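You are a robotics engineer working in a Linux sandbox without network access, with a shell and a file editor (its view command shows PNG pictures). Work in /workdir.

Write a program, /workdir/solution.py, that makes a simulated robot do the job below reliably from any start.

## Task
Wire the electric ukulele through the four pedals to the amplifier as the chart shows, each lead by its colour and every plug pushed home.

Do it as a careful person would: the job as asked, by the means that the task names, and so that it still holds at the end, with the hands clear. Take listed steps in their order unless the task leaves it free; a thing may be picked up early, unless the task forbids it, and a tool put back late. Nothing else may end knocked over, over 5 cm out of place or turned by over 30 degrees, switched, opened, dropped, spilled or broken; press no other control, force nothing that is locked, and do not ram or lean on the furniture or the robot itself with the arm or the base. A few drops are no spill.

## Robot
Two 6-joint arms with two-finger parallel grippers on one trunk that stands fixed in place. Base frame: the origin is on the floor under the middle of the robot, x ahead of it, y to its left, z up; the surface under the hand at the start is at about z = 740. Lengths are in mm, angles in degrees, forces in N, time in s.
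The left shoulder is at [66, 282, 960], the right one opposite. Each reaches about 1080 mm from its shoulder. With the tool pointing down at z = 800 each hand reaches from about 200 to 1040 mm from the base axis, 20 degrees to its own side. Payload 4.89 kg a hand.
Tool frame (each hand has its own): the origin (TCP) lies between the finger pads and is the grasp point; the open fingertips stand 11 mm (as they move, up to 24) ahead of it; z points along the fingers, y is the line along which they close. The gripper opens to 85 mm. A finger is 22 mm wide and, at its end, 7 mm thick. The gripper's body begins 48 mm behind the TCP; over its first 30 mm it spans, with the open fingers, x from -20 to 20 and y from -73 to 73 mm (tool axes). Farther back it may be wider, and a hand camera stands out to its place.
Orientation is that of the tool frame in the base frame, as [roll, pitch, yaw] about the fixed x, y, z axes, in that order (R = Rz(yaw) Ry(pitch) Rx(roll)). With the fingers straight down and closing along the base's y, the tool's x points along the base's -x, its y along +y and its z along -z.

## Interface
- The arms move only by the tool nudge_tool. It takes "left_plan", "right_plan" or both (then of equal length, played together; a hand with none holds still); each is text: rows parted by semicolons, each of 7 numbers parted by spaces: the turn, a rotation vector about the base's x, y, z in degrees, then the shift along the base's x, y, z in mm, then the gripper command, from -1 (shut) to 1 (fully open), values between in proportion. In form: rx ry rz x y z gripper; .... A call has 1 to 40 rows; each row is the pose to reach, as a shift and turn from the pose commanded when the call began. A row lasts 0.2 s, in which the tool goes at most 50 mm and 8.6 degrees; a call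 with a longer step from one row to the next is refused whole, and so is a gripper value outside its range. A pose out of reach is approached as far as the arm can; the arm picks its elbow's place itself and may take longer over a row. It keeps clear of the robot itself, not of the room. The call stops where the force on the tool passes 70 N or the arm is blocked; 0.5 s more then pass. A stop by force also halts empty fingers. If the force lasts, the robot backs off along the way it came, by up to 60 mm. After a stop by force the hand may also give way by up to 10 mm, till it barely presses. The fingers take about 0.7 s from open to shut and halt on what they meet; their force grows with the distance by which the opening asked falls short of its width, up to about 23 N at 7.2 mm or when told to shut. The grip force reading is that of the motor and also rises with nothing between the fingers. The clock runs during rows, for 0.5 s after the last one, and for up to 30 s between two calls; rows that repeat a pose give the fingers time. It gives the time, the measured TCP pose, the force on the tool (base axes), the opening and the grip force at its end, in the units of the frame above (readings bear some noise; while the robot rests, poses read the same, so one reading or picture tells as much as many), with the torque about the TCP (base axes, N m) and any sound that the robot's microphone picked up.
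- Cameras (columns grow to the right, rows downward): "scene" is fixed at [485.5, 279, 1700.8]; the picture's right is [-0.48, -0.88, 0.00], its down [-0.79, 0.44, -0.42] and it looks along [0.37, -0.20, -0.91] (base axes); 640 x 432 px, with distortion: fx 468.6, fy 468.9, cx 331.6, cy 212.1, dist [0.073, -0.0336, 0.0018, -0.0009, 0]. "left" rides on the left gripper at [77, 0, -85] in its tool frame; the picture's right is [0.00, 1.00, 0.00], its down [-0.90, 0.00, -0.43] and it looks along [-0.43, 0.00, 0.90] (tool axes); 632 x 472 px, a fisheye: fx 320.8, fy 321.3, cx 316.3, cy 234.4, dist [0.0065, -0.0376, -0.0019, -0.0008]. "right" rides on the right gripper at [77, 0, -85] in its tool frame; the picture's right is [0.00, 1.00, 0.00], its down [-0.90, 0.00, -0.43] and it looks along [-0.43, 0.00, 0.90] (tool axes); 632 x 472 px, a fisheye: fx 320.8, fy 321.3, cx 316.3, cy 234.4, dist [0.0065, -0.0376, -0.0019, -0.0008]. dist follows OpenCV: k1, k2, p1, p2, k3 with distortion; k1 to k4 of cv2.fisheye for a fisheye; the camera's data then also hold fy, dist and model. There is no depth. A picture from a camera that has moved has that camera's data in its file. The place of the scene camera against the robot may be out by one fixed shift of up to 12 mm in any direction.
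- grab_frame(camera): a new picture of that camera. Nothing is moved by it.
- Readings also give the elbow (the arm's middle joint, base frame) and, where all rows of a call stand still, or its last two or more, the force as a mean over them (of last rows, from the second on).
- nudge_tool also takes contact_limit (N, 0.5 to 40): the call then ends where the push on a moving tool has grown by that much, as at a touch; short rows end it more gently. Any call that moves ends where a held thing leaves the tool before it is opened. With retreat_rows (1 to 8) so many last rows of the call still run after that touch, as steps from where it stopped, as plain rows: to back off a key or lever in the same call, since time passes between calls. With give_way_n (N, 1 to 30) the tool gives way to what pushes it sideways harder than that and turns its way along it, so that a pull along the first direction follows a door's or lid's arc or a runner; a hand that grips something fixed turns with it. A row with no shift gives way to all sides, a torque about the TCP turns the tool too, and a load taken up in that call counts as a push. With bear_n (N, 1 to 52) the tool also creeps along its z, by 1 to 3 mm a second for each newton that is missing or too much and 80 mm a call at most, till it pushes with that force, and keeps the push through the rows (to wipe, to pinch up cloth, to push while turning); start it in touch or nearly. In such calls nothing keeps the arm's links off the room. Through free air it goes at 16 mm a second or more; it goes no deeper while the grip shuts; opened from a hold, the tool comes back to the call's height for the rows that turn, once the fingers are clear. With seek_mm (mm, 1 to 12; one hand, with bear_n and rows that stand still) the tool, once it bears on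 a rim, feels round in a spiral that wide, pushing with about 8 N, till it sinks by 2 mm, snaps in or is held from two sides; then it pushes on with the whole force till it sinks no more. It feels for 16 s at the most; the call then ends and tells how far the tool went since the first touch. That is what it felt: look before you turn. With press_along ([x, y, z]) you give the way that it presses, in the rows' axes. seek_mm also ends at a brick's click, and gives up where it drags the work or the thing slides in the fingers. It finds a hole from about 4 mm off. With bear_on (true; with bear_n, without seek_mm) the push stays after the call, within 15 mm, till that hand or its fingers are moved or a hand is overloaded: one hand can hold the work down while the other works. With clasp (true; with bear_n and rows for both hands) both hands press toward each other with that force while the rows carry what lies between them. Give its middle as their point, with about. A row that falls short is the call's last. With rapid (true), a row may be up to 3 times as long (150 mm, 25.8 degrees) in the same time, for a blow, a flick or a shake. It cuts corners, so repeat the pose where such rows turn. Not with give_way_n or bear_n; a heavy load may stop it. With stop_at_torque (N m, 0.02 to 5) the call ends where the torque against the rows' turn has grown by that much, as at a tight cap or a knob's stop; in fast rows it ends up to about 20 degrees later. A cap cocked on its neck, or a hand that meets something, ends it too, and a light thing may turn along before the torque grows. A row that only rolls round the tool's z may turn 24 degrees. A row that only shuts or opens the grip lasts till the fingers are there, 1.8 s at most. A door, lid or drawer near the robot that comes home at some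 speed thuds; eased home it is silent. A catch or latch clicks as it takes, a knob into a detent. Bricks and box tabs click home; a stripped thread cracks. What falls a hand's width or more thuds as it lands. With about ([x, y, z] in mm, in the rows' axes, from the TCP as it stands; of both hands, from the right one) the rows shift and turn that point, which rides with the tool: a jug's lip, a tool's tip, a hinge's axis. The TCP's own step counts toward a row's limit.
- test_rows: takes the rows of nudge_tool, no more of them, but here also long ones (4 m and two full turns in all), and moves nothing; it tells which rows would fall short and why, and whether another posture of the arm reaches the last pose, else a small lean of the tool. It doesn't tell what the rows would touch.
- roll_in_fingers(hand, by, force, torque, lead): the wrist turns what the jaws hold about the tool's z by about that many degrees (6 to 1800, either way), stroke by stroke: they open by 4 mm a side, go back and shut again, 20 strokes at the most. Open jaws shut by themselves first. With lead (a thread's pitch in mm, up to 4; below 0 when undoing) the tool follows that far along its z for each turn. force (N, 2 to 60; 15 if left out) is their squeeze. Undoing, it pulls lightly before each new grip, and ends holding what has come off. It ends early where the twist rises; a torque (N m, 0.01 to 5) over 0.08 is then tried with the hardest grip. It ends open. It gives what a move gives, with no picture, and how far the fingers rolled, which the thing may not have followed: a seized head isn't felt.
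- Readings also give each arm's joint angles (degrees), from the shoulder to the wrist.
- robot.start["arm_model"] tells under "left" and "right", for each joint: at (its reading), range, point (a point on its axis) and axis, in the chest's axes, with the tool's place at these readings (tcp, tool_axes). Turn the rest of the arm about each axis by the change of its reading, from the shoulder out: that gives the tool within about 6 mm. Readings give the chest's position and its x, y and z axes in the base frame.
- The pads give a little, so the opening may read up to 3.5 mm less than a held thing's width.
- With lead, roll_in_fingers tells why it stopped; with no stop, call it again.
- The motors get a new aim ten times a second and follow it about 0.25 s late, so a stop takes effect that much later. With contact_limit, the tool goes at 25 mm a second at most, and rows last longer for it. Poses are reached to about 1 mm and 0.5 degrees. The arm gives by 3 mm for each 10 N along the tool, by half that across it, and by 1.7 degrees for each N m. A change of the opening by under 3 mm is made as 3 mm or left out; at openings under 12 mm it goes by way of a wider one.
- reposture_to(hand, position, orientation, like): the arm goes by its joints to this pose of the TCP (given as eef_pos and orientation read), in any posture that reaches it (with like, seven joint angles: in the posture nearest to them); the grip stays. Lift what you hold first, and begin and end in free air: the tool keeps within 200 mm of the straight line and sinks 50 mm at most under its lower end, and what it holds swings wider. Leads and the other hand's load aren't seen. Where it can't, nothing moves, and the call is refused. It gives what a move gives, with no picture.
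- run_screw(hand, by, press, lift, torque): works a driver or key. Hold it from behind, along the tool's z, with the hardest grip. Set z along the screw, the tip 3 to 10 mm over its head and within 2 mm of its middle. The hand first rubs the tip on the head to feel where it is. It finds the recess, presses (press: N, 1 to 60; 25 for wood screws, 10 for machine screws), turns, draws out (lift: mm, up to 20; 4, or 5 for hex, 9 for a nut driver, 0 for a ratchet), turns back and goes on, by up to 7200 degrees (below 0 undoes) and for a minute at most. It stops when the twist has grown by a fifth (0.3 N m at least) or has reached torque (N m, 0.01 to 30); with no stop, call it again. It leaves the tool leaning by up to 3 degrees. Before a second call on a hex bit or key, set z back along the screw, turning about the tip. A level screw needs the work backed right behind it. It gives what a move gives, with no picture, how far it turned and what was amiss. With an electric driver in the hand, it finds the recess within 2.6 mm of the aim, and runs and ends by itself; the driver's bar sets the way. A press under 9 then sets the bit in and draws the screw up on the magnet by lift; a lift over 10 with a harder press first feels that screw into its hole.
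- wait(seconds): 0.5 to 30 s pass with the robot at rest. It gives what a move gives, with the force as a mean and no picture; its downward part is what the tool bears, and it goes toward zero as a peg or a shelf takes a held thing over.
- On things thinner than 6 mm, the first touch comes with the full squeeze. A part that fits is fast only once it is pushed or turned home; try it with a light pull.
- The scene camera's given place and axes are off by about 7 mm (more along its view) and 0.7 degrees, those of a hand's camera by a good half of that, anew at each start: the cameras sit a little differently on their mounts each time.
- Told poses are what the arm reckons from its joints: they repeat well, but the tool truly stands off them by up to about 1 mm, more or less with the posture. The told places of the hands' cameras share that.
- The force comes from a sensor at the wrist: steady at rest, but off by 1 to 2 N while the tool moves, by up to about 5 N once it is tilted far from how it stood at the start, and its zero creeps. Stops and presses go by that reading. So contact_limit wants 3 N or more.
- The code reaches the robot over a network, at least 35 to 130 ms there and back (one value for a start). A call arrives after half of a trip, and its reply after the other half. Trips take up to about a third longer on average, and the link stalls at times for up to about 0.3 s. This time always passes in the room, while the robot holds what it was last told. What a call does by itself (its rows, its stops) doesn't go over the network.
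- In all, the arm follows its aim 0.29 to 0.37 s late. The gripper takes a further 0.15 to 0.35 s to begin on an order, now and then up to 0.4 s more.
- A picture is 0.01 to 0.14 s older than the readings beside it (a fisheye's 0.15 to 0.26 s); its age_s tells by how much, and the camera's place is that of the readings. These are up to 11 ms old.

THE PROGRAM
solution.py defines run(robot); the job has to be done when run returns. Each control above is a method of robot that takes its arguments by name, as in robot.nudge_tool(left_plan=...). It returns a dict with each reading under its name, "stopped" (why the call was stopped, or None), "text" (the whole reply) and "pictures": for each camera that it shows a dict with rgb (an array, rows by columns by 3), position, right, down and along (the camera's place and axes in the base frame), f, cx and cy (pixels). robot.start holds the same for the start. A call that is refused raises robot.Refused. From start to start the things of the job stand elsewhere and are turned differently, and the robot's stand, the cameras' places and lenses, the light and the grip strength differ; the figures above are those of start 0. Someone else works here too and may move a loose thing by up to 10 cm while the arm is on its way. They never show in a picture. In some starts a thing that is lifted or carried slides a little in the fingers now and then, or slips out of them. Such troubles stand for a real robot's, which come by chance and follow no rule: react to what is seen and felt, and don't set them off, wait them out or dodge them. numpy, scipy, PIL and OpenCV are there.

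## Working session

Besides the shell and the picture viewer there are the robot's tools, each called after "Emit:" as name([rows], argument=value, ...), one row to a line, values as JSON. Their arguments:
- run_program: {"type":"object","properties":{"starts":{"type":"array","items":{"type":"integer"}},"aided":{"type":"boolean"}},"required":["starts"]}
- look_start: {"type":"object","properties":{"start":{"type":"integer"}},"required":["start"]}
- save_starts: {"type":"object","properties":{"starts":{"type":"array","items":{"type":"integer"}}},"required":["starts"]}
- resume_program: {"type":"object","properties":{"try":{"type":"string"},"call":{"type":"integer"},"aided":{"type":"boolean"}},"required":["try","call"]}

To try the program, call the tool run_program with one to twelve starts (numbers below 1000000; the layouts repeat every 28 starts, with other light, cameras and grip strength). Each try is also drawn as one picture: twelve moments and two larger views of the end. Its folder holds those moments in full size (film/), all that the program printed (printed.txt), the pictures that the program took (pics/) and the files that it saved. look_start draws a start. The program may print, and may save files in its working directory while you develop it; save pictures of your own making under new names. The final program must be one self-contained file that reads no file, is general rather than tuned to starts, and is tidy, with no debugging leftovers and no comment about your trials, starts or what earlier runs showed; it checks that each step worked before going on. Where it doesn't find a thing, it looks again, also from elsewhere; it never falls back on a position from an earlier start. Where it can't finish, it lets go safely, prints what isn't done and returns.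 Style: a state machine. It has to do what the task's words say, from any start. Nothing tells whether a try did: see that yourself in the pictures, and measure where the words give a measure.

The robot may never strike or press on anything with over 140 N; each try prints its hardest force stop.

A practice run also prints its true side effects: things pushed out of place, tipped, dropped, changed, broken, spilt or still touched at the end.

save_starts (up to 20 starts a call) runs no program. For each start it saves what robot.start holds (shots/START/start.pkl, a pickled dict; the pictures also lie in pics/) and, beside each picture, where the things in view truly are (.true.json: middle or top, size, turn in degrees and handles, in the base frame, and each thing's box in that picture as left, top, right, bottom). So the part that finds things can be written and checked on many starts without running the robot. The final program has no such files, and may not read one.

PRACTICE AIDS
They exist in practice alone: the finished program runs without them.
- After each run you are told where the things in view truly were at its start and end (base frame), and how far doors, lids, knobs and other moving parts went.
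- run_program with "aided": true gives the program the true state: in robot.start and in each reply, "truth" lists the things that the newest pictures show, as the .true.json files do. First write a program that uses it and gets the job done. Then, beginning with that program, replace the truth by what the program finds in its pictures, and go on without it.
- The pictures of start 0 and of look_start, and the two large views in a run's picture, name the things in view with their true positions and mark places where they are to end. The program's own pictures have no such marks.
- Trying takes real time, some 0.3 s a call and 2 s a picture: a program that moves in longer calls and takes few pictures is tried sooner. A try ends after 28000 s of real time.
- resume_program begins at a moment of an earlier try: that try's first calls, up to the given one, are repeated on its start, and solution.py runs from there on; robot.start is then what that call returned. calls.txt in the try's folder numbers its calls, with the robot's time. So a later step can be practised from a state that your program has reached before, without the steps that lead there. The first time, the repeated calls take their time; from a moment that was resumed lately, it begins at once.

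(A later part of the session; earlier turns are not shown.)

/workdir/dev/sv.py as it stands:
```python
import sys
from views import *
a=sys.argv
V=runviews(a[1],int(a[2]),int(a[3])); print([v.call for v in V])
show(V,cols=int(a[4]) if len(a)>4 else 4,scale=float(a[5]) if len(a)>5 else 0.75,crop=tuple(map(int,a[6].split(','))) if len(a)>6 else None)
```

```bash
cd /workdir; cat runs/033_start500/log.txt | cut -c1-200 | sed -n 1,260p
```

```text
[0] t=0 real=0 survey 
calibration 77 0.2 [-1.6  1.9  1.6  0.   0.3 -0.1  5.7 -0.8  7.1  0.1 -0.4 -0.4]
labels white [[np.float64(12.5), np.float64(13.5), np.float64(13.0), np.float64(13.5), np.float64(32.0)], [np.float64(28.0), np.float64(28.0), np.float64(28.0), np.float64(31.0), np.float64(27.5), np.
labels purple [[np.float64(13.0), np.float64(13.0), np.float64(13.5), np.float64(13.0), np.float64(13.0), np.float64(13.5), np.float64(13.5), np.float64(13.0), np.float64(13.0), np.float64(13.5), np.f
labels orange [[np.float64(13.0), np.float64(13.0), np.float64(13.0), np.float64(13.0), np.float64(13.5), np.float64(13.0), np.float64(13.5), np.float64(13.0), np.float64(13.0), np.float64(12.5), np.f
labels teal [[np.float64(13.0), np.float64(13.0), np.float64(13.5), np.float64(13.5), np.float64(13.5), np.float64(13.0), np.float64(24.0), np.float64(13.5), np.float64(24.0), np.float64(16.0)], [np.f
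   lying err [0.9] true [[820.0, -180.0, 747.0], [810.0, -229.0, 747.0]]
   lying err [0.5, 0.6] true [[820.0, -180.0, 747.0], [810.0, -229.0, 747.0]]
   lying err [0.9, 1.7] true [[856.0, 125.0, 747.0], [851.0, 75.0, 747.0]]
   lying err [1.1, 1.8] true [[856.0, 125.0, 747.0], [851.0, 75.0, 747.0]]
   lying err [] true [[908.0, -249.0, 747.0], [897.0, -297.0, 747.0]]
   lying err [1.4, 0.9] true [[908.0, -249.0, 747.0], [897.0, -297.0, 747.0]]
   lying err [0.8, 0.3] true [[824.0, 28.0, 747.0], [820.0, -22.0, 747.0]]
   lying err [0.9, 0.6] true [[824.0, 28.0, 747.0], [820.0, -22.0, 747.0]]
   lying err [253.1] true [[819.0, -68.0, 747.0], [808.0, -117.0, 747.0]]
   lying err [1.1, 1.4] true [[819.0, -68.0, 747.0], [808.0, -117.0, 747.0]]
[39] t=64 real=69 find white
   lying err [2.2, 0.9] true [[819.0, -68.0, 747.0], [808.0, -117.0, 747.0]]
pinch right 22.4 [ 817.4 -119.6  748.6] 14.0 [ 0.   0.  18.5]
pinch right 22.4 [ 817.4 -119.6  748.6] 14.0 [ 0.   0.  18.5]
[42] t=75 real=80 pick_up white
   lying err [1.6, 0.6] true [[819.0, -68.0, 747.0], [808.0, -117.0, 747.0]]
pinch right 22.4 [ 818.2 -119.   748. ] 14.0 [ 0.   0.  18.5]
closed right 14.3 [-0.1 -0.4 18.5] [ 0.999  0.004 -0.051]
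[52] t=127 real=137 take white
INJECT slip white right take [ 828.  -35. 1353.]
   [53] thud, thud None
LOST right
[57] t=140 real=145 find white
   lying err [1.8, 5.4] true [[844.0, 16.0, 748.0], [804.0, -7.0, 752.0]]
pinch left 20.5 [845.2  25.9 747.5] 14.0 [ 0.   0.  18.5]
pinch left 20.5 [845.2  25.9 747.5] 14.0 [ 0.   0.  18.5]
[61] t=150 real=154 pick_up white
   lying err [1.8, 4.0] true [[844.0, 16.0, 748.0], [804.0, -7.0, 752.0]]
pinch left 20.5 [844.9  26.  747.2] 14.0 [ 0.   0.  18.5]
closed left 13.9 [ 0.4  0.2 18.2] [ 0.998 -0.006  0.066]
[71] t=204 real=211 take white
   true hanging ([834.0, -17.0, 967.0], 12) err [ 0.6  0.3 -0.8]
azimuth -100 128
moved [-0.3 -0.4  0.2] [836.  -15.6 976.1] [-0.161 -0.129 -0.979]
closed right 14.3 [ 3.8 -0.2 16.5] [0.643 0.002 0.766]
[83] t=226 real=240 dangle white
[87] t=239 real=258 take white
   true hanging ([826.0, -16.0, 962.0], 10) err [ 0.5 -0.3 -1.4]
azimuth 100 116
moved [ 0.1 -0.   0.1] [828.2 -16.5 970.6] [-0.171  0.03  -0.985]
closed left 14.3 [ 4.   0.5 17. ] [0.646 0.006 0.763]
[104] t=268 real=298 insert white
hold [-0.9  0.3  0.6] [-0.3  0.4  0.1] 0.53 0.53
marks [(array([-0. , -1.2,  0. ]), np.float64(0.94))]
PUSHED white left 150 0 depth 30.8 snap [1.6 1.  1.8] [[0.2, 0.0, -18.3]]
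[114] t=303 real=343 insert white
relocated [ 698.2 -430.4  840. ]
hold [-1.2  1.9  2. ] [0.5 6.3 0.1] 0.47 0.58
marks [(array([-0.2,  0.2,  0. ]), np.float64(0.84))]
PUSHED white right -150 0 depth 30.4 snap [-2.1 -2.7  4.1] [[-1.0, -0.4, -19.4]]
[125] t=330 real=374 find red
   lying err [1.3, 0.9] true [[820.0, -180.0, 747.0], [810.0, -229.0, 747.0]]
pinch right 24.6 [ 820.9 -230.4  747.3] 14.0 [ 0.   0.  18.5]
pinch right 24.6 [ 820.9 -230.4  747.3] 14.0 [ 0.   0.  18.5]
[128] t=336 real=379 pick_up red
   lying err [0.7, 0.9] true [[820.0, -180.0, 747.0], [810.0, -229.0, 747.0]]
pinch right 24.6 [ 820.3 -230.6  747.4] 14.0 [ 0.   0.  18.5]
closed right 14.3 [ 0.5 -0.3 18.8] [ 1.    -0.001  0.007]
[138] t=390 real=447 take red
INJECT slip red right take [ 829.  -33. 1352.]
   [139] thud, thud None
LOST right
[143] t=402 real=455 find red
   lying err [1.0, 1.7] true [[833.0, -15.0, 747.0], [921.0, 41.0, 747.0]]
pinch right 20.1 [833.5  -6.  747.2] 14.0 [ 0.   0.  18.5]
pinch right 20.1 [833.5  -6.  747.2] 14.0 [ 0.   0.  18.5]
[147] t=412 real=464 pick_up red
   lying err [0.5] true [[833.0, -15.0, 747.0], [921.0, 41.0, 747.0]]
pinch right 20.1 [834.1  -4.7 747.2] 14.0 [ 0.   0.  18.5]
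closed right 14.3 [ 0.2 -0.2 18.8] [ 1.    -0.004  0.008]
[156] t=461 real=524 take red
   true hanging ([837.0, 10.0, 1019.0], 13) err [ 1.1 -0.8 -1.4]
azimuth 140 28
moved [-0.1 -0.1 -0.1] [ 839.8   10.5 1027.3] [-0.172 -0.139 -0.975]
closed left 14.3 [ 4.   0.1 16.1] [0.646 0.001 0.763]
[170] t=484 real=555 dangle red
[174] t=498 real=574 take red
   true hanging ([828.0, 12.0, 991.0], 3) err [ 1.  -0.1 -0.8]
azimuth -140 23
moved [ 0.1  0.6 -0.2] [ 828.5   12.  1000. ] [ 0.05   0.009 -0.999]
closed right 14.3 [ 3.8  0.1 16. ] [0.642 0.004 0.766]
[185] t=514 real=595 insert red
hold [-0.9 -0.   1.3] [0.5 0.  0.1] 0.6 0.59
marks [(array([ 0.2,  1. , -0. ]), np.float64(0.98))]
PUSHED red right -150 0 depth 30.2 snap [-0.2 -2.3  2.2] [[-0.4, -0.7, -18.5]]
[195] t=548 real=637 insert red
relocated [730.7 248.3 776.5]
hold [-0.9  0.3  0.7] [ 0.1  0.2 -0.2] 0.55 0.55
marks [(array([ 0.5, -0.2, -0. ]), np.float64(0.97))]
PUSHED red left 150 0 depth 30.1 snap [1.7 1.8 1.2] [[-1.7, 0.8, -28.7]]
[206] t=575 real=667 find blue
   lying err [0.7, 0.8] true [[836.0, 84.0, 747.0], [822.0, -67.0, 747.0]]
pinch left 21.6 [845.2  78.7 747.4] 14.0 [ 0.   0.  18.5]
pinch left 21.6 [845.2  78.7 747.4] 14.0 [ 0.   0.  18.5]
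[209] t=581 real=673 pick_up blue
   lying err [1.1] true [[836.0, 84.0, 747.0], [822.0, -67.0, 747.0]]
pinch left 21.6 [845.8  79.3 747.3] 14.0 [ 0.   0.  18.5]
closed left 14.3 [-0.1  0.5 19.1] [ 1.    -0.004  0.029]
[219] t=630 real=730 take blue
   true hanging ([838.0, -4.0, 970.0], 2) err [ 1.2 -0.2 -1.2]
azimuth -140 21
moved [-0.   0.3 -0. ] [838.9  -3.9 978.8] [ 0.026 -0.014 -1.   ]
closed right 14.3 [ 4.2  0.2 16.3] [0.644 0.003 0.765]
[233] t=654 real=757 dangle blue
[237] t=667 real=775 take blue
INJECT slip blue right take [ 858.    2. 1332.]
   [238] thud, thud None
LOST right
[242] t=679 real=783 find blue
   lying err [0.8, 0.6] true [[795.0, 19.0, 747.0], [856.0, 0.0, 747.0]]
pinch left 20.5 [800.7  26.9 747.2] 14.0 [ 0.   0.  18.5]
pinch left 20.5 [800.7  26.9 747.2] 14.0 [ 0.   0.  18.5]
[247] t=691 real=791 pick_up blue
   lying err [1.0, 1.0] true [[795.0, 19.0, 747.0], [856.0, 0.0, 747.0]]
pinch left 20.5 [800.6  26.3 747.1] 14.0 [ 0.   0.  18.5]
closed left 14.3 [-0.5  0.2 18.1] [ 1.     0.002 -0.006]
[256] t=740 real=845 take blue
   true hanging ([837.0, -6.0, 970.0], 2) err [ 0.3 -0.1 -0.5]
azimuth -140 24
moved [0.1 0.1 0.3] [837.   -6.2 979.7] [ 0.043 -0.    -0.999]
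closed right 13.9 [ 3.3  1.  17.5] [0.642 0.003 0.766]
[269] t=761 real=870 dangle blue
[273] t=774 real=886 take blue
   true hanging ([821.0, 2.0, 969.0], 3) err [ 1.2 -0.4 -1.2]
azimuth 140 16
moved [-0.1  0.1  0. ] [822.7   1.3 977.8] [-0.048  0.026 -0.999]
closed left 13.9 [ 3.7 -0.3 16.2] [ 0.646 -0.002  0.763]
[284] t=791 real=906 insert blue
hold [-0.1  0.5  0.7] [ 1.1  0.5 -0.3] 0.57 0.57
marks [(array([-0.4,  0.1,  0. ]), np.float64(0.96))]
PUSHED blue left 150 0 depth 30.8 snap [2.3 1.6 1.1] [[0.0, 0.1, -18.5]]
[294] t=824 real=948 insert blue
hold [-0.8  0.5  1.4] [-0.3  0.2  0.9] 0.61 0.61
marks [(array([ 0.4, -0.5,  0. ]), np.float64(0.96))]
PUSHED blue right -190 0 depth 30.2 snap [-0.1 -3.7  4.2] [[-0.6, -0.3, -18.4]]
[304] t=850 real=982 find yellow
   lying err [1.4, 1.3] true [[856.0, 125.0, 747.0], [859.0, 109.0, 747.0]]
pinch left -19.8 [869.4 104.5 747.4] 6.0 [-29.4  12.6  18.5]
   lying err [2.2, 2.6] true [[856.0, 125.0, 747.0], [859.0, 109.0, 747.0]]
pinch left -17.5 [866.9 121.5 747.2] 6.0 [-27.    2.9  20.3]
pinch left -17.5 [866.9 121.5 747.2] 6.0 [-27.    2.9  20.3]
[311] t=866 real=996 pick_up yellow
   lying err [1.4, 1.6] true [[856.0, 125.0, 747.0], [859.0, 109.0, 747.0]]
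pinch left -18.9 [866.9 123.7 747.6] 6.0 [-26.9   3.5  20.3]
closed left 14.3 [-31.1   0.   14.6] [ 0.986 -0.001  0.165]
!! [321] pick_up: the left hand has missed the yellow plug
[321] t=901 real=1026 find yellow
   lying err [0.4, 1.3] true [[858.0, 130.0, 747.0], [867.0, 114.0, 747.0]]
pinch left -20.1 [876.4 110.6 747.3] 14.0 [-1.3 -3.8 18.5]
   lying err [1.8, 2.5] true [[858.0, 130.0, 747.0], [867.0, 114.0, 747.0]]
pinch left -20.1 [876.4 110.6 747.3] 14.0 [-1.3 -3.8 18.5]
pinch left -20.1 [876.4 110.6 747.3] 14.0 [-1.3 -3.8 18.5]
[327] t=914 real=1037 pick_up yellow
   lying err [0.9, 0.9] true [[858.0, 130.0, 747.0], [867.0, 114.0, 747.0]]
pinch left -19.6 [868.8 129.2 747.3] 14.0 [ 0.1  4.  18.5]
   [334]  stopped in row 5 (left hand): the force on the tool changed by as much as was asked; the commanded pose now lies on the row's line, as far along as the tool got
!! [335] pick_up: something is in the way of the left hand's fingers
[335] t=945 real=1063 find yellow
   lying err [0.9, 20.7] true [[858.0, 130.0, 747.0], [867.0, 115.0, 747.0]]
pinch left 12.4 [877.3 111.8 747.2] 6.0 [ 24.9 -10.7  20.3]
   lying err [2.2, 2.6] true [[858.0, 130.0, 747.0], [867.0, 115.0, 747.0]]
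pinch left 12.4 [877.3 111.8 747.2] 6.0 [ 24.9 -10.7  20.3]
pinch left 12.4 [877.3 111.8 747.2] 6.0 [ 24.9 -10.7  20.3]
[341] t=958 real=1075 pick_up yellow
   lying err [1.0, 1.1] true [[858.0, 130.0, 747.0], [867.0, 115.0, 747.0]]
pinch left -22.7 [877.3 111.3 747.7] 14.0 [-1.5 -3.7 18.5]
   [350]  stopped in row 5 (left hand): the force on the tool changed by as much as was asked; the commanded pose now lies on the row's line, as far along as the tool got
!! [351] pick_up: something is in the way of the left hand's fingers
[351] t=998 real=1101 put_off yellow
[351] t=998 real=1101 find green
   lying err [1.0, 1.5] true [[908.0, -249.0, 747.0], [897.0, -297.0, 747.0]]
pinch right 26.0 [ 906.  -298.6  747.5] 14.0 [ 0.   0.  18.5]
pinch right 26.0 [ 906.  -298.6  747.5] 14.0 [ 0.   0.  18.5]
[354] t=1004 real=1107 pick_up green
   lying err [0.1, 0.5] true [[908.0, -249.0, 747.0], [897.0, -297.0, 747.0]]
pinch right 26.0 [ 907.  -299.2  747.2] 14.0 [ 0.   0.  18.5]
closed right 14.3 [ 0.3  0.  19.2] [ 1.    -0.006 -0.015]
[364] t=1062 real=1172 take green
   true hanging ([839.0, 4.0, 968.0], 2) err [ 0.3 -0.5 -1.5]
azimuth 140 23
moved [-0.1 -0.   0.2] [838.9   3.5 976.7] [ 0.033  0.007 -0.999]
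closed left 14.3 [ 4.1  0.2 16. ] [0.645 0.003 0.764]
[376] t=1082 real=1195 dangle green
[380] t=1095 real=1213 take green
INJECT slip green left take [ 859.   -2. 1332.]
   [381] thud, thud None
LOST left
[385] t=1107 real=1221 find green
   lying err [0.4, 0.9] true [[854.0, -41.0, 747.0], [813.0, -37.0, 747.0]]
pinch right 21.0 [850.4 -51.  747.3] 14.0 [ 0.   0.  18.5]
pinch right 21.0 [850.4 -51.  747.3] 14.0 [ 0.   0.  18.5]
[390] t=1120 real=1230 pick_up green
   lying err [1.3, 1.9] true [[854.0, -41.0, 747.0], [813.0, -37.0, 747.0]]
pinch right 21.0 [851.3 -50.3 747.2] 14.0 [ 0.   0.  18.5]
closed right 14.3 [-0.   0.1 17.7] [ 1.     0.003 -0.019]
[400] t=1171 real=1293 take green
   true hanging ([839.0, 16.0, 966.0], 3) err [ 0.5  0.1 -1.1]
azimuth 140 23
moved [ 0.  -0.1  0.2] [839.   15.7 975.1] [ 0.05   0.035 -0.998]
closed left 14.3 [ 3.9  0.  17.1] [ 0.647 -0.004  0.762]
[414] t=1195 real=1321 dangle green
[418] t=1208 real=1338 take green
   true hanging ([827.0, -1.0, 961.0], 9) err [ 0.3 -0.2 -0.1]
azimuth -140 24
moved [ 0.1  0.3 -0.4] [8.274e+02 9.000e-01 9.703e+02] [ 0.001 -0.164 -0.986]
closed right 14.3 [ 4.3  0.1 17. ] [0.647 0.003 0.762]
[429] t=1225 real=1359 insert green
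hold [ 0.2  0.5 -0.9] [-0.4  0.3 -0.4] 0.57 0.57
marks [(array([-0. ,  0.1,  0. ]), np.float64(0.96))]
PUSHED green left 150 0 depth 30.8 snap [2.3 1.3 1. ] [[-0.6, 0.1, -18.4]]
[439] t=1257 real=1397 insert green
hold [-0.7  0.6  1.1] [ 0.7  0.6 -0.1] 0.59 0.59
marks [(array([ 0.4, -0.1,  0. ]), np.float64(0.98))]
PUSHED green right -200 0 depth 30.9 snap [-0.6 -4.4  3.6] [[-0.3, 0.0, -18.1]]
[448] t=1283 real=1428 find yellow
   lying err [1.3, 19.9] true [[858.0, 130.0, 747.0], [867.0, 114.0, 747.0]]
pinch left 12.5 [876.8 111.7 747.2] 6.0 [ 24.8 -11.   20.3]
   lying err [1.6, 2.4] true [[858.0, 130.0, 747.0], [867.0, 114.0, 747.0]]
pinch left 12.5 [876.8 111.7 747.2] 6.0 [ 24.8 -11.   20.3]
   lying err [1.4, 1.1] true [[858.0, 130.0, 747.0], [867.0, 114.0, 747.0]]
pinch left 12.5 [876.8 111.7 747.2] 6.0 [ 24.8 -11.   20.3]
   lying err [] true [[858.0, 130.0, 747.0], [867.0, 114.0, 747.0]]
pinch left 12.5 [876.8 111.7 747.2] 6.0 [ 24.8 -11.   20.3]
pinch left 12.5 [876.8 111.7 747.2] 6.0 [ 24.8 -11.   20.3]
[461] t=1314 real=1455 pick_up yellow
   lying err [0.5, 1.2] true [[858.0, 130.0, 747.0], [867.0, 114.0, 747.0]]
pinch left -23.3 [876.8 110.7 747.2] 6.0 [-32.8   3.9  18.5]
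   [470]  stopped in row 5 (left hand): the force on the tool changed by as much as was asked; the commanded pose now lies on the row's line, as far along as the tool got
!! [471] pick_up: something is in the way of the left hand's fingers
[471] t=1351 real=1482 find yellow
   lying err [1.1, 18.7] true [[858.0, 130.0, 747.0], [866.0, 113.0, 747.0]]
pinch left 15.6 [874.4 111.2 749.6] 6.0 [ 29.3 -12.9  18.5]
pinch left 15.6 [874.4 111.2 749.6] 6.0 [ 29.3 -12.9  18.5]
[474] t=1356 real=1487 pick_up yellow
   lying err [1.1, 1.7] true [[858.0, 130.0, 747.0], [866.0, 113.0, 747.0]]
pinch left -38.0 [869.3 128.7 747.6] 6.0 [-27.1   0.8  20.3]
closed left 14.3 [-30.4  -0.3  13.9] [ 0.969 -0.007  0.249]
!! [485] pick_up: the left hand has missed the yellow plug
[485] t=1396 real=1525 find yellow
   lying err [0.5, 20.9] true [[860.0, 134.0, 747.0], [871.0, 120.0, 747.0]]
pinch left 5.7 [881.8 118.1 747.3] 6.0 [28.3 -0.9 20.3]
   lying err [3.0, 2.3] true [[860.0, 134.0, 747.0], [871.0, 120.0, 747.0]]
pinch left 5.7 [881.8 118.1 747.3] 6.0 [28.3 -0.9 20.3]
   lying err [0.9, 1.4] true [[860.0, 134.0, 747.0], [871.0, 120.0, 747.0]]
pinch left 5.7 [881.8 118.1 747.3] 6.0 [28.3 -0.9 20.3]
   lying err [] true [[860.0, 134.0, 747.0], [871.0, 120.0, 747.0]]
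pinch left 5.7 [881.8 118.1 747.3] 6.0 [28.3 -0.9 20.3]
pinch left 5.7 [881.8 118.1 747.3] 6.0 [28.3 -0.9 20.3]
[497] t=1423 real=1547 pick_up yellow
   lying err [2.5] true [[860.0, 134.0, 747.0], [871.0, 120.0, 747.0]]
pinch left -30.8 [871.3 133.9 749.4] 6.0 [-31.9  -2.2  18.5]
closed left 13.9 [-31.6  -0.4  18.4] [0.999 0.    0.052]
!! [509] pick_up: the left hand has missed the yellow plug
[509] t=1468 real=1585 put_off yellow
```

```bash
cd /workdir; cat runs/033_start500/log.txt | cut -c1-170 | sed -n 261,400p; dev/py sv.py 033_start520 205 263 4 0.75; cp /tmp/a.png /tmp/a520.png; dev/py sv.py 033_start500 304 351 4 0.75
```

```text
[509] t=1468 real=1585 find yellow
   lying err [1.1] true [[861.0, 139.0, 747.0], [874.0, 126.0, 747.0]]
pinch left -8.6 [871.5 139.7 747.3] 14.0 [-0.6  4.  18.5]
   lying err [2.2, 3.2] true [[861.0, 139.0, 747.0], [874.0, 126.0, 747.0]]
pinch left -8.6 [871.5 139.7 747.3] 14.0 [-0.6  4.  18.5]
   lying err [0.8, 1.0] true [[861.0, 139.0, 747.0], [874.0, 126.0, 747.0]]
pinch left -8.6 [871.5 139.7 747.3] 14.0 [-0.6  4.  18.5]
   lying err [] true [[861.0, 139.0, 747.0], [874.0, 126.0, 747.0]]
pinch left -8.6 [871.5 139.7 747.3] 14.0 [-0.6  4.  18.5]
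pinch left -8.6 [871.5 139.7 747.3] 14.0 [-0.6  4.  18.5]
[521] t=1495 real=1606 pick_up yellow
   lying err [1.0, 0.5] true [[861.0, 139.0, 747.0], [874.0, 126.0, 747.0]]
pinch left -24.5 [884.2 124.1 747.6] 14.0 [ 0.   0.  18.5]
   [528]  stopped in row 5 (left hand): the force on the tool changed by as much as was asked; the commanded pose now lies on the row's line, as far along as the tool got
!! [529] pick_up: something is in the way of the left hand's fingers
[529] t=1523 real=1624 find yellow
   lying err [1.1] true [[861.0, 139.0, 747.0], [874.0, 126.0, 747.0]]
pinch left -8.6 [871.  139.7 747.5] 14.0 [-0.6  4.  18.5]
   lying err [2.4, 2.9] true [[861.0, 139.0, 747.0], [874.0, 126.0, 747.0]]
pinch left -8.6 [871.  139.7 747.5] 14.0 [-0.6  4.  18.5]
   lying err [0.8, 1.3] true [[861.0, 139.0, 747.0], [874.0, 126.0, 747.0]]
pinch left -8.6 [871.  139.7 747.5] 14.0 [-0.6  4.  18.5]
   lying err [] true [[861.0, 139.0, 747.0], [874.0, 126.0, 747.0]]
pinch left -8.6 [871.  139.7 747.5] 14.0 [-0.6  4.  18.5]
pinch left -8.6 [871.  139.7 747.5] 14.0 [-0.6  4.  18.5]
[541] t=1551 real=1647 pick_up yellow
   lying err [1.1, 0.8] true [[861.0, 139.0, 747.0], [874.0, 126.0, 747.0]]
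pinch left -38.5 [870.9 139.9 747.5] 14.0 [-0.6  4.  18.5]
   [547]  stopped in row 4 (left hand): the force on the tool changed by as much as was asked; the commanded pose now lies on the row's line, as far along as the tool got
!! [548] pick_up: something is in the way of the left hand's fingers
[548] t=1579 real=1663 find yellow
   lying err [1.0] true [[861.0, 139.0, 747.0], [874.0, 126.0, 747.0]]
pinch left -28.9 [871.1 139.6 747.3] 14.0 [-0.6  4.  18.5]
   lying err [2.1, 2.7] true [[861.0, 139.0, 747.0], [874.0, 126.0, 747.0]]
pinch left -28.9 [871.1 139.6 747.3] 14.0 [-0.6  4.  18.5]
   lying err [1.3, 1.2] true [[861.0, 139.0, 747.0], [874.0, 126.0, 747.0]]
pinch left -24.7 [885.  124.9 747.2] 6.0 [-30.9  11.5  18.5]
   lying err [] true [[861.0, 139.0, 747.0], [874.0, 126.0, 747.0]]
pinch left -24.7 [885.  124.9 747.2] 6.0 [-30.9  11.5  18.5]
pinch left -24.7 [885.  124.9 747.2] 6.0 [-30.9  11.5  18.5]
[560] t=1606 real=1686 pick_up yellow
   lying err [1.9, 1.7] true [[861.0, 139.0, 747.0], [874.0, 126.0, 747.0]]
pinch left -41.9 [883.7 124.2 748.5] 6.0 [-32.8  -3.9  18.5]
   [567]  stopped in row 5 (left hand): the force on the tool changed by as much as was asked; the commanded pose now lies on the row's line, as far along as the tool got
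!! [568] pick_up: something is in the way of the left hand's fingers
[568] t=1635 real=1703 put_off yellow
[568] t=1635 real=1703 find yellow
   lying err [1.5] true [[861.0, 139.0, 747.0], [874.0, 126.0, 747.0]]
pinch left -29.1 [870.7 139.6 748. ] 14.0 [-0.6  4.  18.5]
   lying err [2.6, 3.3] true [[861.0, 139.0, 747.0], [874.0, 126.0, 747.0]]
pinch left -29.1 [870.7 139.6 748. ] 14.0 [-0.6  4.  18.5]
   lying err [1.1, 1.0] true [[861.0, 139.0, 747.0], [874.0, 126.0, 747.0]]
pinch left -24.8 [884.6 124.3 747.3] 6.0 [-30.9  11.6  18.5]
   lying err [] true [[861.0, 139.0, 747.0], [874.0, 126.0, 747.0]]
pinch left -24.8 [884.6 124.3 747.3] 6.0 [-30.9  11.6  18.5]
pinch left -24.8 [884.6 124.3 747.3] 6.0 [-30.9  11.6  18.5]
[580] t=1662 real=1727 pick_up yellow
   lying err [1.7, 1.7] true [[861.0, 139.0, 747.0], [874.0, 126.0, 747.0]]
pinch left -43.4 [883.8 124.1 748.3] 6.0 [-30.7  12.1  18.5]
closed left 21.8 [-32.   -8.4  18.8] [ 1.    -0.002 -0.028]
!! [589] pick_up: the left hand has missed the yellow plug
[589] t=1699 real=1759 find yellow
   lying err [1.4] true [[861.0, 139.0, 747.0], [875.0, 125.0, 747.0]]
pinch left -28.2 [871.3 139.1 747.8] 14.0 [-0.4  4.  18.5]
   lying err [2.5, 20.2] true [[861.0, 139.0, 747.0], [875.0, 125.0, 747.0]]
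pinch left 7.5 [883.9 118.2 747.1] 6.0 [26.7 -9.2 20.3]
   lying err [1.3, 1.4] true [[861.0, 139.0, 747.0], [875.0, 125.0, 747.0]]
pinch left 7.5 [883.9 118.2 747.1] 6.0 [26.7 -9.2 20.3]
   lying err [] true [[861.0, 139.0, 747.0], [875.0, 125.0, 747.0]]
pinch left 7.5 [883.9 118.2 747.1] 6.0 [26.7 -9.2 20.3]
pinch left 7.5 [883.9 118.2 747.1] 6.0 [26.7 -9.2 20.3]
[601] t=1728 real=1783 pick_up yellow
   lying err [1.4, 5.1] true [[861.0, 139.0, 747.0], [875.0, 125.0, 747.0]]
pinch left -41.6 [886.  122.6 747.8] 14.0 [ 0.   0.  18.5]
   [610]  stopped in row 5 (left hand): the force on the tool changed by as much as was asked; the commanded pose now lies on the row's line, as far along as the tool got
!! [611] pick_up: something is in the way of the left hand's fingers
[611] t=1765 real=1805 find yellow
   lying err [1.4] true [[861.0, 139.0, 747.0], [875.0, 125.0, 747.0]]
pinch left -28.4 [871.7 139.  747.5] 14.0 [-0.4  4.  18.5]
   lying err [1.6, 3.4] true [[861.0, 139.0, 747.0], [875.0, 125.0, 747.0]]
pinch left -28.4 [871.7 139.  747.5] 14.0 [-0.4  4.  18.5]
   lying err [1.2, 1.4] true [[861.0, 139.0, 747.0], [875.0, 125.0, 747.0]]
pinch left -28.4 [871.7 139.  747.5] 14.0 [-0.4  4.  18.5]
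   lying err [] true [[861.0, 139.0, 747.0], [875.0, 125.0, 747.0]]
pinch left -28.4 [871.7 139.  747.5] 14.0 [-0.4  4.  18.5]
pinch left -28.4 [871.7 139.  747.5] 14.0 [-0.4  4.  18.5]
[623] t=1792 real=1828 pick_up yellow
   lying err [0.8, 0.6] true [[861.0, 139.0, 747.0], [875.0, 125.0, 747.0]]
pinch left -40.2 [871.2 139.5 747.3] 6.0 [-32.6   5.2  18.5]
   [630]  stopped in row 7 (left hand): the force on the tool changed by as much as was asked; the commanded pose now lies on the row's line, as far along as the tool got
!! [631] pick_up: something is in the way of the left hand's fingers
[631] t=1821 real=1847 put_off yellow
[631] t=1821 real=1847 find yellow
   lying err [1.4, 20.3] true [[861.0, 139.0, 747.0], [875.0, 125.0, 747.0]]
pinch left -58.8 [871.6 139.3 747.4] 14.0 [-0.5  4.  18.5]
   lying err [2.3, 2.5] true [[861.0, 139.0, 747.0], [875.0, 125.0, 747.0]]
pinch left -58.8 [871.6 139.3 747.4] 14.0 [-0.5  4.  18.5]
   lying err [1.4, 1.1] true [[861.0, 139.0, 747.0], [875.0, 125.0, 747.0]]
pinch left -58.5 [872.1 139.7 747.1] 14.0 [-0.5  4.  18.5]
   lying err [] true [[861.0, 139.0, 747.0], [875.0, 125.0, 747.0]]
pinch left -58.5 [872.1 139.7 747.1] 14.0 [-0.5  4.  18.5]
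pinch left -58.5 [872.1 139.7 747.1] 14.0 [-0.5  4.  18.5]
[643] t=1848 real=1869 pick_up yellow
   lying err [1.8, 20.5] true [[861.0, 139.0, 747.0], [875.0, 125.0, 747.0]]
pinch left 10.9 [885.3 122.7 747.3] 6.0 [25.7 -8.5 20.3]
closed left 6.8 [-30.5  -0.1  14.1] [ 0.976 -0.001  0.216]
[657] t=1903 real=1929 take yellow
   true hanging ([894.0, 40.0, 1058.0], 2) err [17.5 15.  -6.3]
azimuth -140 107
moved [ 1.7  2.7 -6.8] [ 911.1   53.5 1055.2] [-0.035  0.007 -0.999]
!! [666] take: the yellow plug does not hang still
[666] t=1918 real=1956 take yellow
   hanging MISSED 2 ([896.0, 40.0, 1057.0], 3)
   hanging MISSED 3 ([897.0, 40.0, 1057.0], 3)
   hanging MISSED 4 ([896.0, 40.0, 1058.0], 3)
!! [676] take: the hanging yellow plug is not seen
[676] t=1933 real=1983 take yellow
   hanging MISSED 2 ([896.0, 40.0, 1057.0], 3)
   hanging MISSED 3 ([896.0, 40.0, 1057.0], 3)
   hanging MISSED 4 ([896.0, 40.0, 1057.0], 3)
!! [686] take: the hanging yellow plug is not seen
[686] t=1949 real=2010 put_off yellow
[691] t=1969 real=2031 find yellow
   lying err [0.9, 1.7] true [[1000.0, -52.0, 747.0], [900.0, 35.0, 747.0]]
   lying err [1.1, 0.9] true [[1000.0, -52.0, 747.0], [900.0, 35.0, 747.0]]
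   lying err [0.5, 0.7] true [[1000.0, -52.0, 747.0], [900.0, 35.0, 747.0]]
   lying err [1.6, 1.4] true [[1000.0, -52.0, 747.0], [900.0, 35.0, 747.0]]
!! [704] find: no yellow plug is seen where a hand can take it
[704] t=1999 real=2057 find yellow
   lying err [1.2, 1.3] true [[1000.0, -52.0, 747.0], [900.0, 35.0, 747.0]]
   lying err [1.3, 1.3] true [[1000.0, -52.0, 747.0], [900.0, 35.0, 747.0]]
   lying err [0.5, 0.6] true [[1000.0, -52.0, 747.0], [900.0, 35.0, 747.0]]
   lying err [1.5, 1.4] true [[1000.0, -52.0, 747.0], [900.0, 35.0, 747.0]]
!! [716] find: no yellow plug is seen where a hand can take it
[716] t=2030 real=2081 find yellow
   lying err [1.4, 2.0] true [[1000.0, -52.0, 747.0], [900.0, 35.0, 747.0]]
   lying err [1.2, 1.0] true [[1000.0, -52.0, 747.0], [900.0, 35.0, 747.0]]
   lying err [0.9, 0.9] true [[1000.0, -52.0, 747.0], [900.0, 35.0, 747.0]]
   lying err [1.3, 1.2] true [[1000.0, -52.0, 747.0], [900.0, 35.0, 747.0]]
!! [728] find: no yellow plug is seen where a hand can take it
[209, 211, 213, 215, 217, 221, 223, 239, 241, 243]
[307, 311, 315, 324, 327, 331, 338, 341, 346]
```

View /tmp/a520.png

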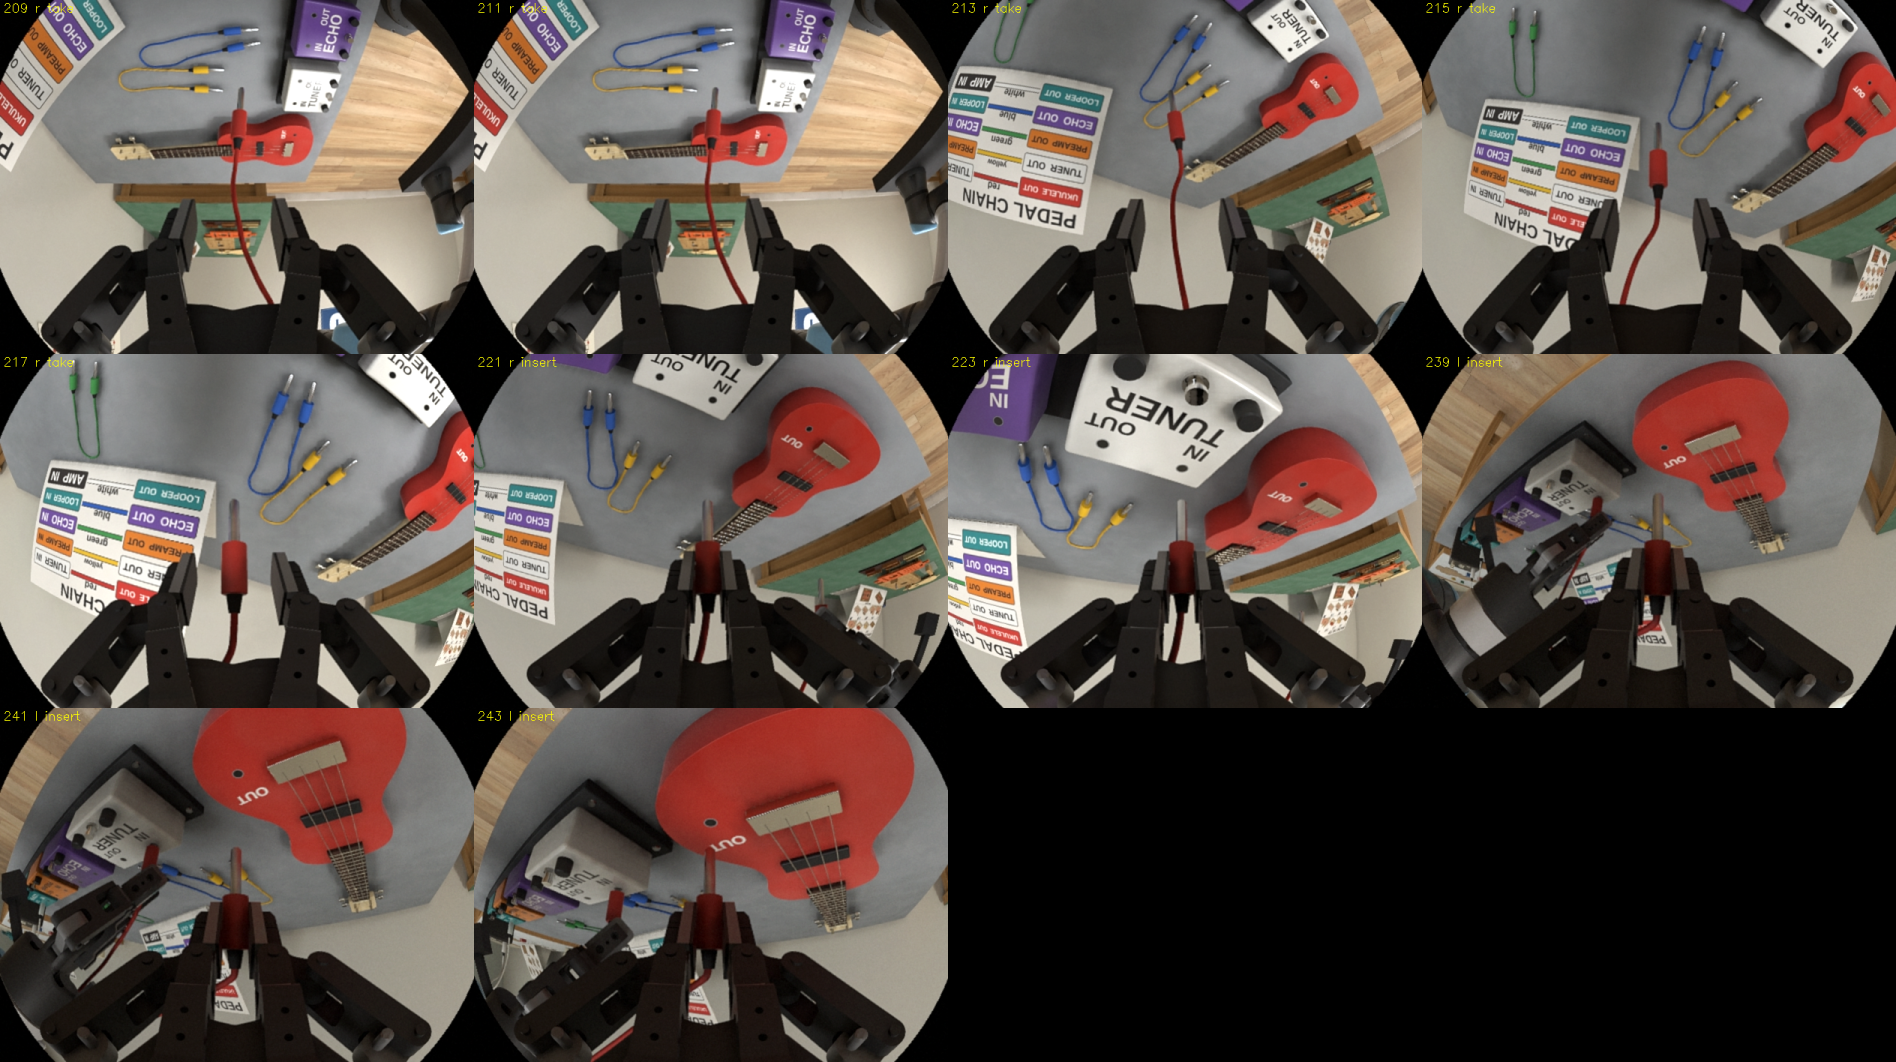

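View /tmp/a.png

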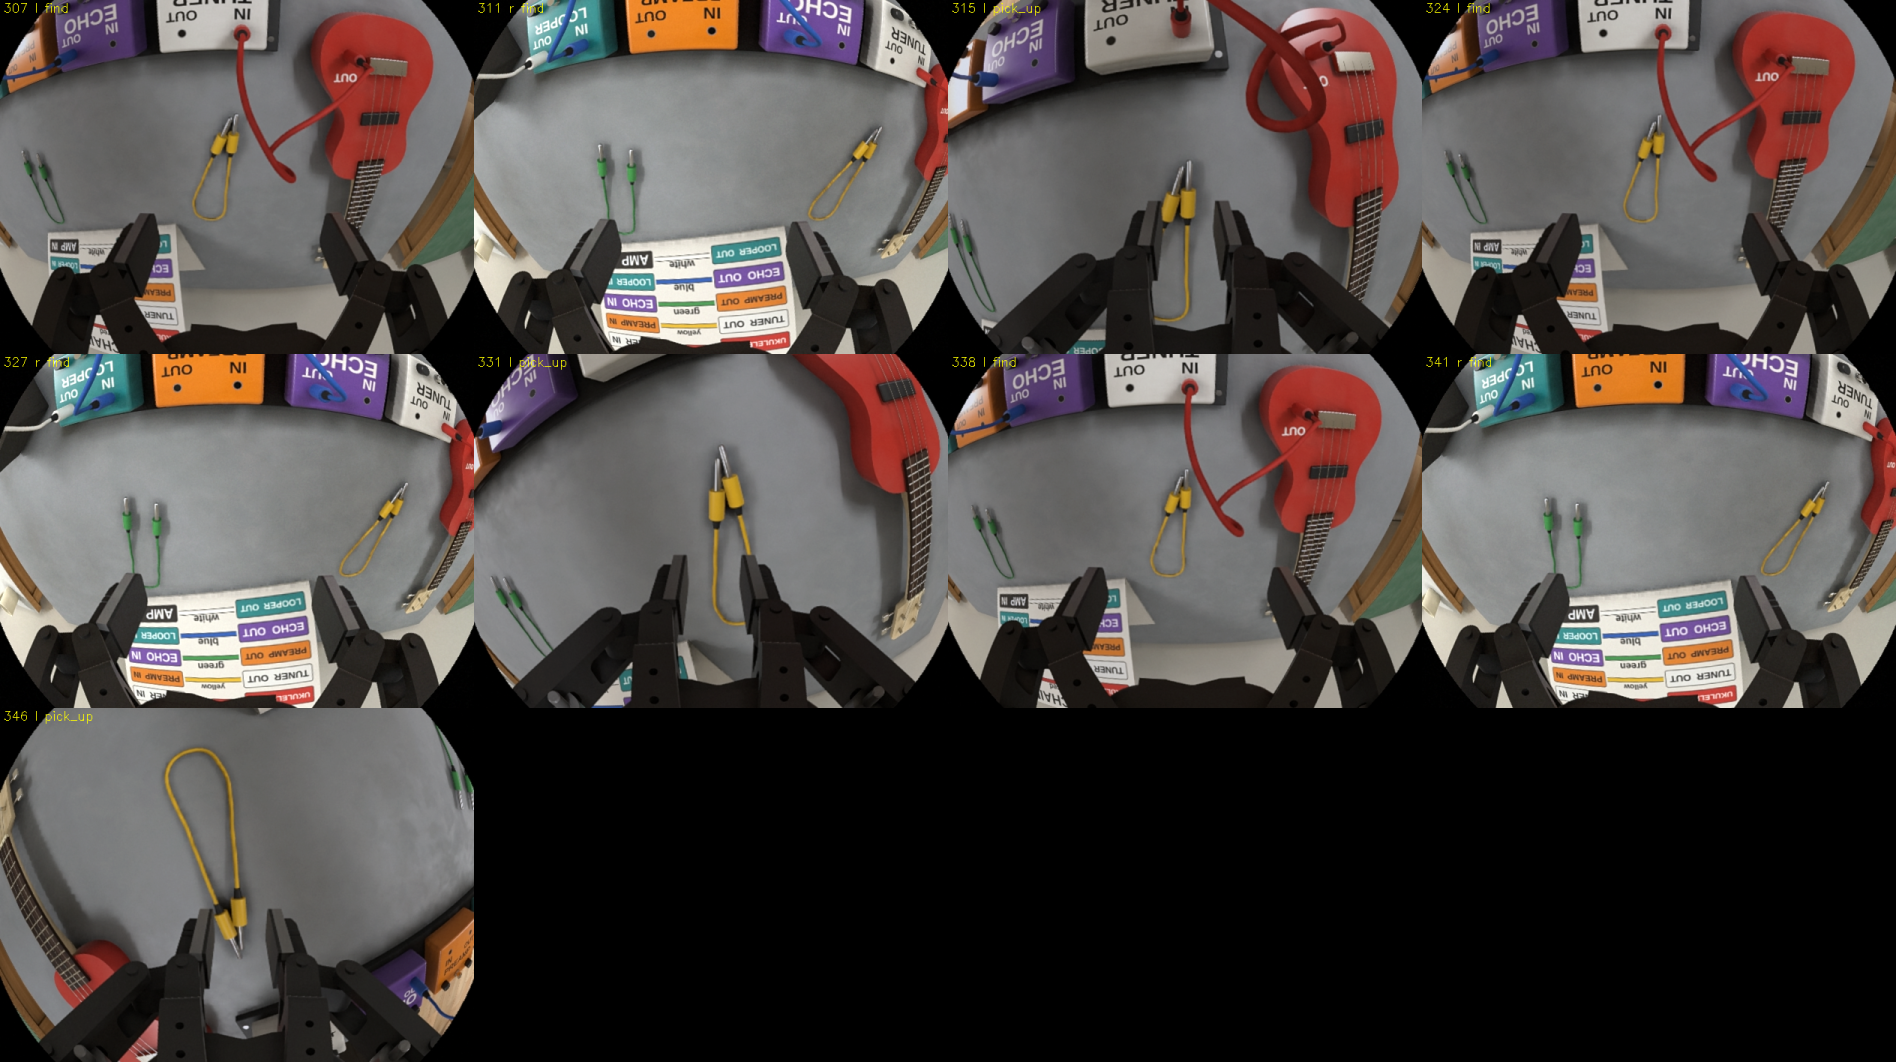

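Emit:
run_program(starts=[603,611])

```text
start 603: the program ran to its end; ended at 933 s after 377 calls; force stops 0; side effects: none; picture: runs/034_start603/film.png
truly, at the start (base frame, mm): red lead middle [966.0, -98.0, 743.0]; red plug middle [877.0, -19.0, 747.0], turned -120.0 degrees; red plug middle [853.0, -64.0, 747.0], turned -118.0 degrees; yellow lead middle [984.0, 307.0, 743.0]; yellow plug middle [871.0, 275.0, 747.0], turned -62.0 degrees; yellow plug middle [894.0, 231.0, 747.0], turned -62.0 degrees; green lead middle [963.0, -149.0, 745.0]; green plug middle [849.0, -117.0, 747.0], turned -97.0 degrees; green plug middle [847.0, -171.0, 747.0], turned -91.0 degrees; blue lead middle [987.0, 116.0, 748.0]; blue plug middle [876.0, 176.0, 747.0], turned -111.0 degrees; blue plug middle [878.0, 115.0, 747.0], turned -107.0 degrees; white lead middle [950.0, 99.0, 746.0]; white plug middle [841.0, 101.0, 748.0], turned 82.0 degrees; white plug middle [837.0, 69.0, 747.0], turned 107.0 degrees; electric ukulele middle [913.0, 434.0, 763.0], turned 175.0 degrees
truly, at the end (base frame, mm): red lead middle [680.0, 344.0, 895.0]; red plug middle [694.0, 402.0, 782.0], turned -53.0 degrees; red plug middle [713.0, 283.0, 796.0], turned 155.0 degrees; yellow lead middle [675.0, 121.0, 852.0]; yellow plug middle [713.0, 227.0, 796.0], turned 59.0 degrees; yellow plug middle [713.0, 23.0, 796.0], turned -137.0 degrees; green lead middle [687.0, 67.0, 889.0]; green plug middle [713.0, 153.0, 796.0], turned -14.0 degrees; green plug middle [713.0, -33.0, 796.0], turned 113.0 degrees; blue lead middle [689.0, 4.0, 834.0]; blue plug middle [713.0, 97.0, 796.0], turned 1.0 degrees; blue plug middle [713.0, -107.0, 796.0], turned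 12.0 degrees; white lead middle [768.0, -207.0, 885.0]; white plug middle [713.0, -163.0, 796.0], turned 158.0 degrees; white plug middle [715.0, -262.0, 844.0], turned -142.0 degrees; practice amplifier middle [681.0, -295.0, 795.0], turned -92.0 degrees
All leads are wired.

start 611: the program ran to its end; ended at 994 s after 380 calls; force stops 0; side effects: none; picture: runs/034_start611/film.png
truly, at the start (base frame, mm): red lead middle [942.0, -137.0, 746.0]; red plug middle [828.0, -129.0, 747.0], turned 80.0 degrees; red plug middle [840.0, -178.0, 748.0], turned 119.0 degrees; yellow lead middle [941.0, 195.0, 743.0]; yellow plug middle [824.0, 205.0, 747.0], turned -83.0 degrees; yellow plug middle [830.0, 156.0, 747.0], turned -83.0 degrees; green lead middle [910.0, -231.0, 743.0]; green plug middle [797.0, -264.0, 747.0], turned -62.0 degrees; green plug middle [820.0, -308.0, 747.0], turned -62.0 degrees; blue lead middle [975.0, 53.0, 743.0]; blue plug middle [883.0, 75.0, 747.0], turned -112.0 degrees; blue plug middle [865.0, 29.0, 747.0], turned -112.0 degrees; white lead middle [928.0, -40.0, 743.0]; white plug middle [813.0, -15.0, 747.0], turned -90.0 degrees; white plug middle [812.0, -65.0, 747.0], turned -91.0 degrees; practice amplifier middle [668.0, -401.0, 795.0], turned -77.0 degrees
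truly, at the end (base frame, mm): red lead middle [789.0, 208.0, 848.0]; red plug middle [761.0, 287.0, 782.0], turned 158.0 degrees; red plug middle [713.0, 183.0, 796.0], turned -33.0 degrees; yellow lead middle [739.0, 34.0, 879.0]; yellow plug middle [713.0, -77.0, 796.0], turned -127.0 degrees; yellow plug middle [713.0, 127.0, 796.0], turned 64.0 degrees; green lead middle [690.0, -34.0, 890.0]; green plug middle [713.0, 53.0, 796.0], turned -15.0 degrees; green plug middle [713.0, -133.0, 796.0], turned 116.0 degrees; blue lead middle [689.0, -105.0, 829.0]; blue plug middle [713.0, -3.0, 796.0], turned 46.0 degrees; blue plug middle [713.0, -207.0, 796.0], turned -162.0 degrees; white lead middle [667.0, -284.0, 908.0]; white plug middle [713.0, -263.0, 796.0], turned -43.0 degrees; white plug middle [693.0, -361.0, 844.0], turned 147.0 degrees; practice amplifier middle [668.0, -401.0, 795.0], turned -77.0 degrees
All leads are wired.
```

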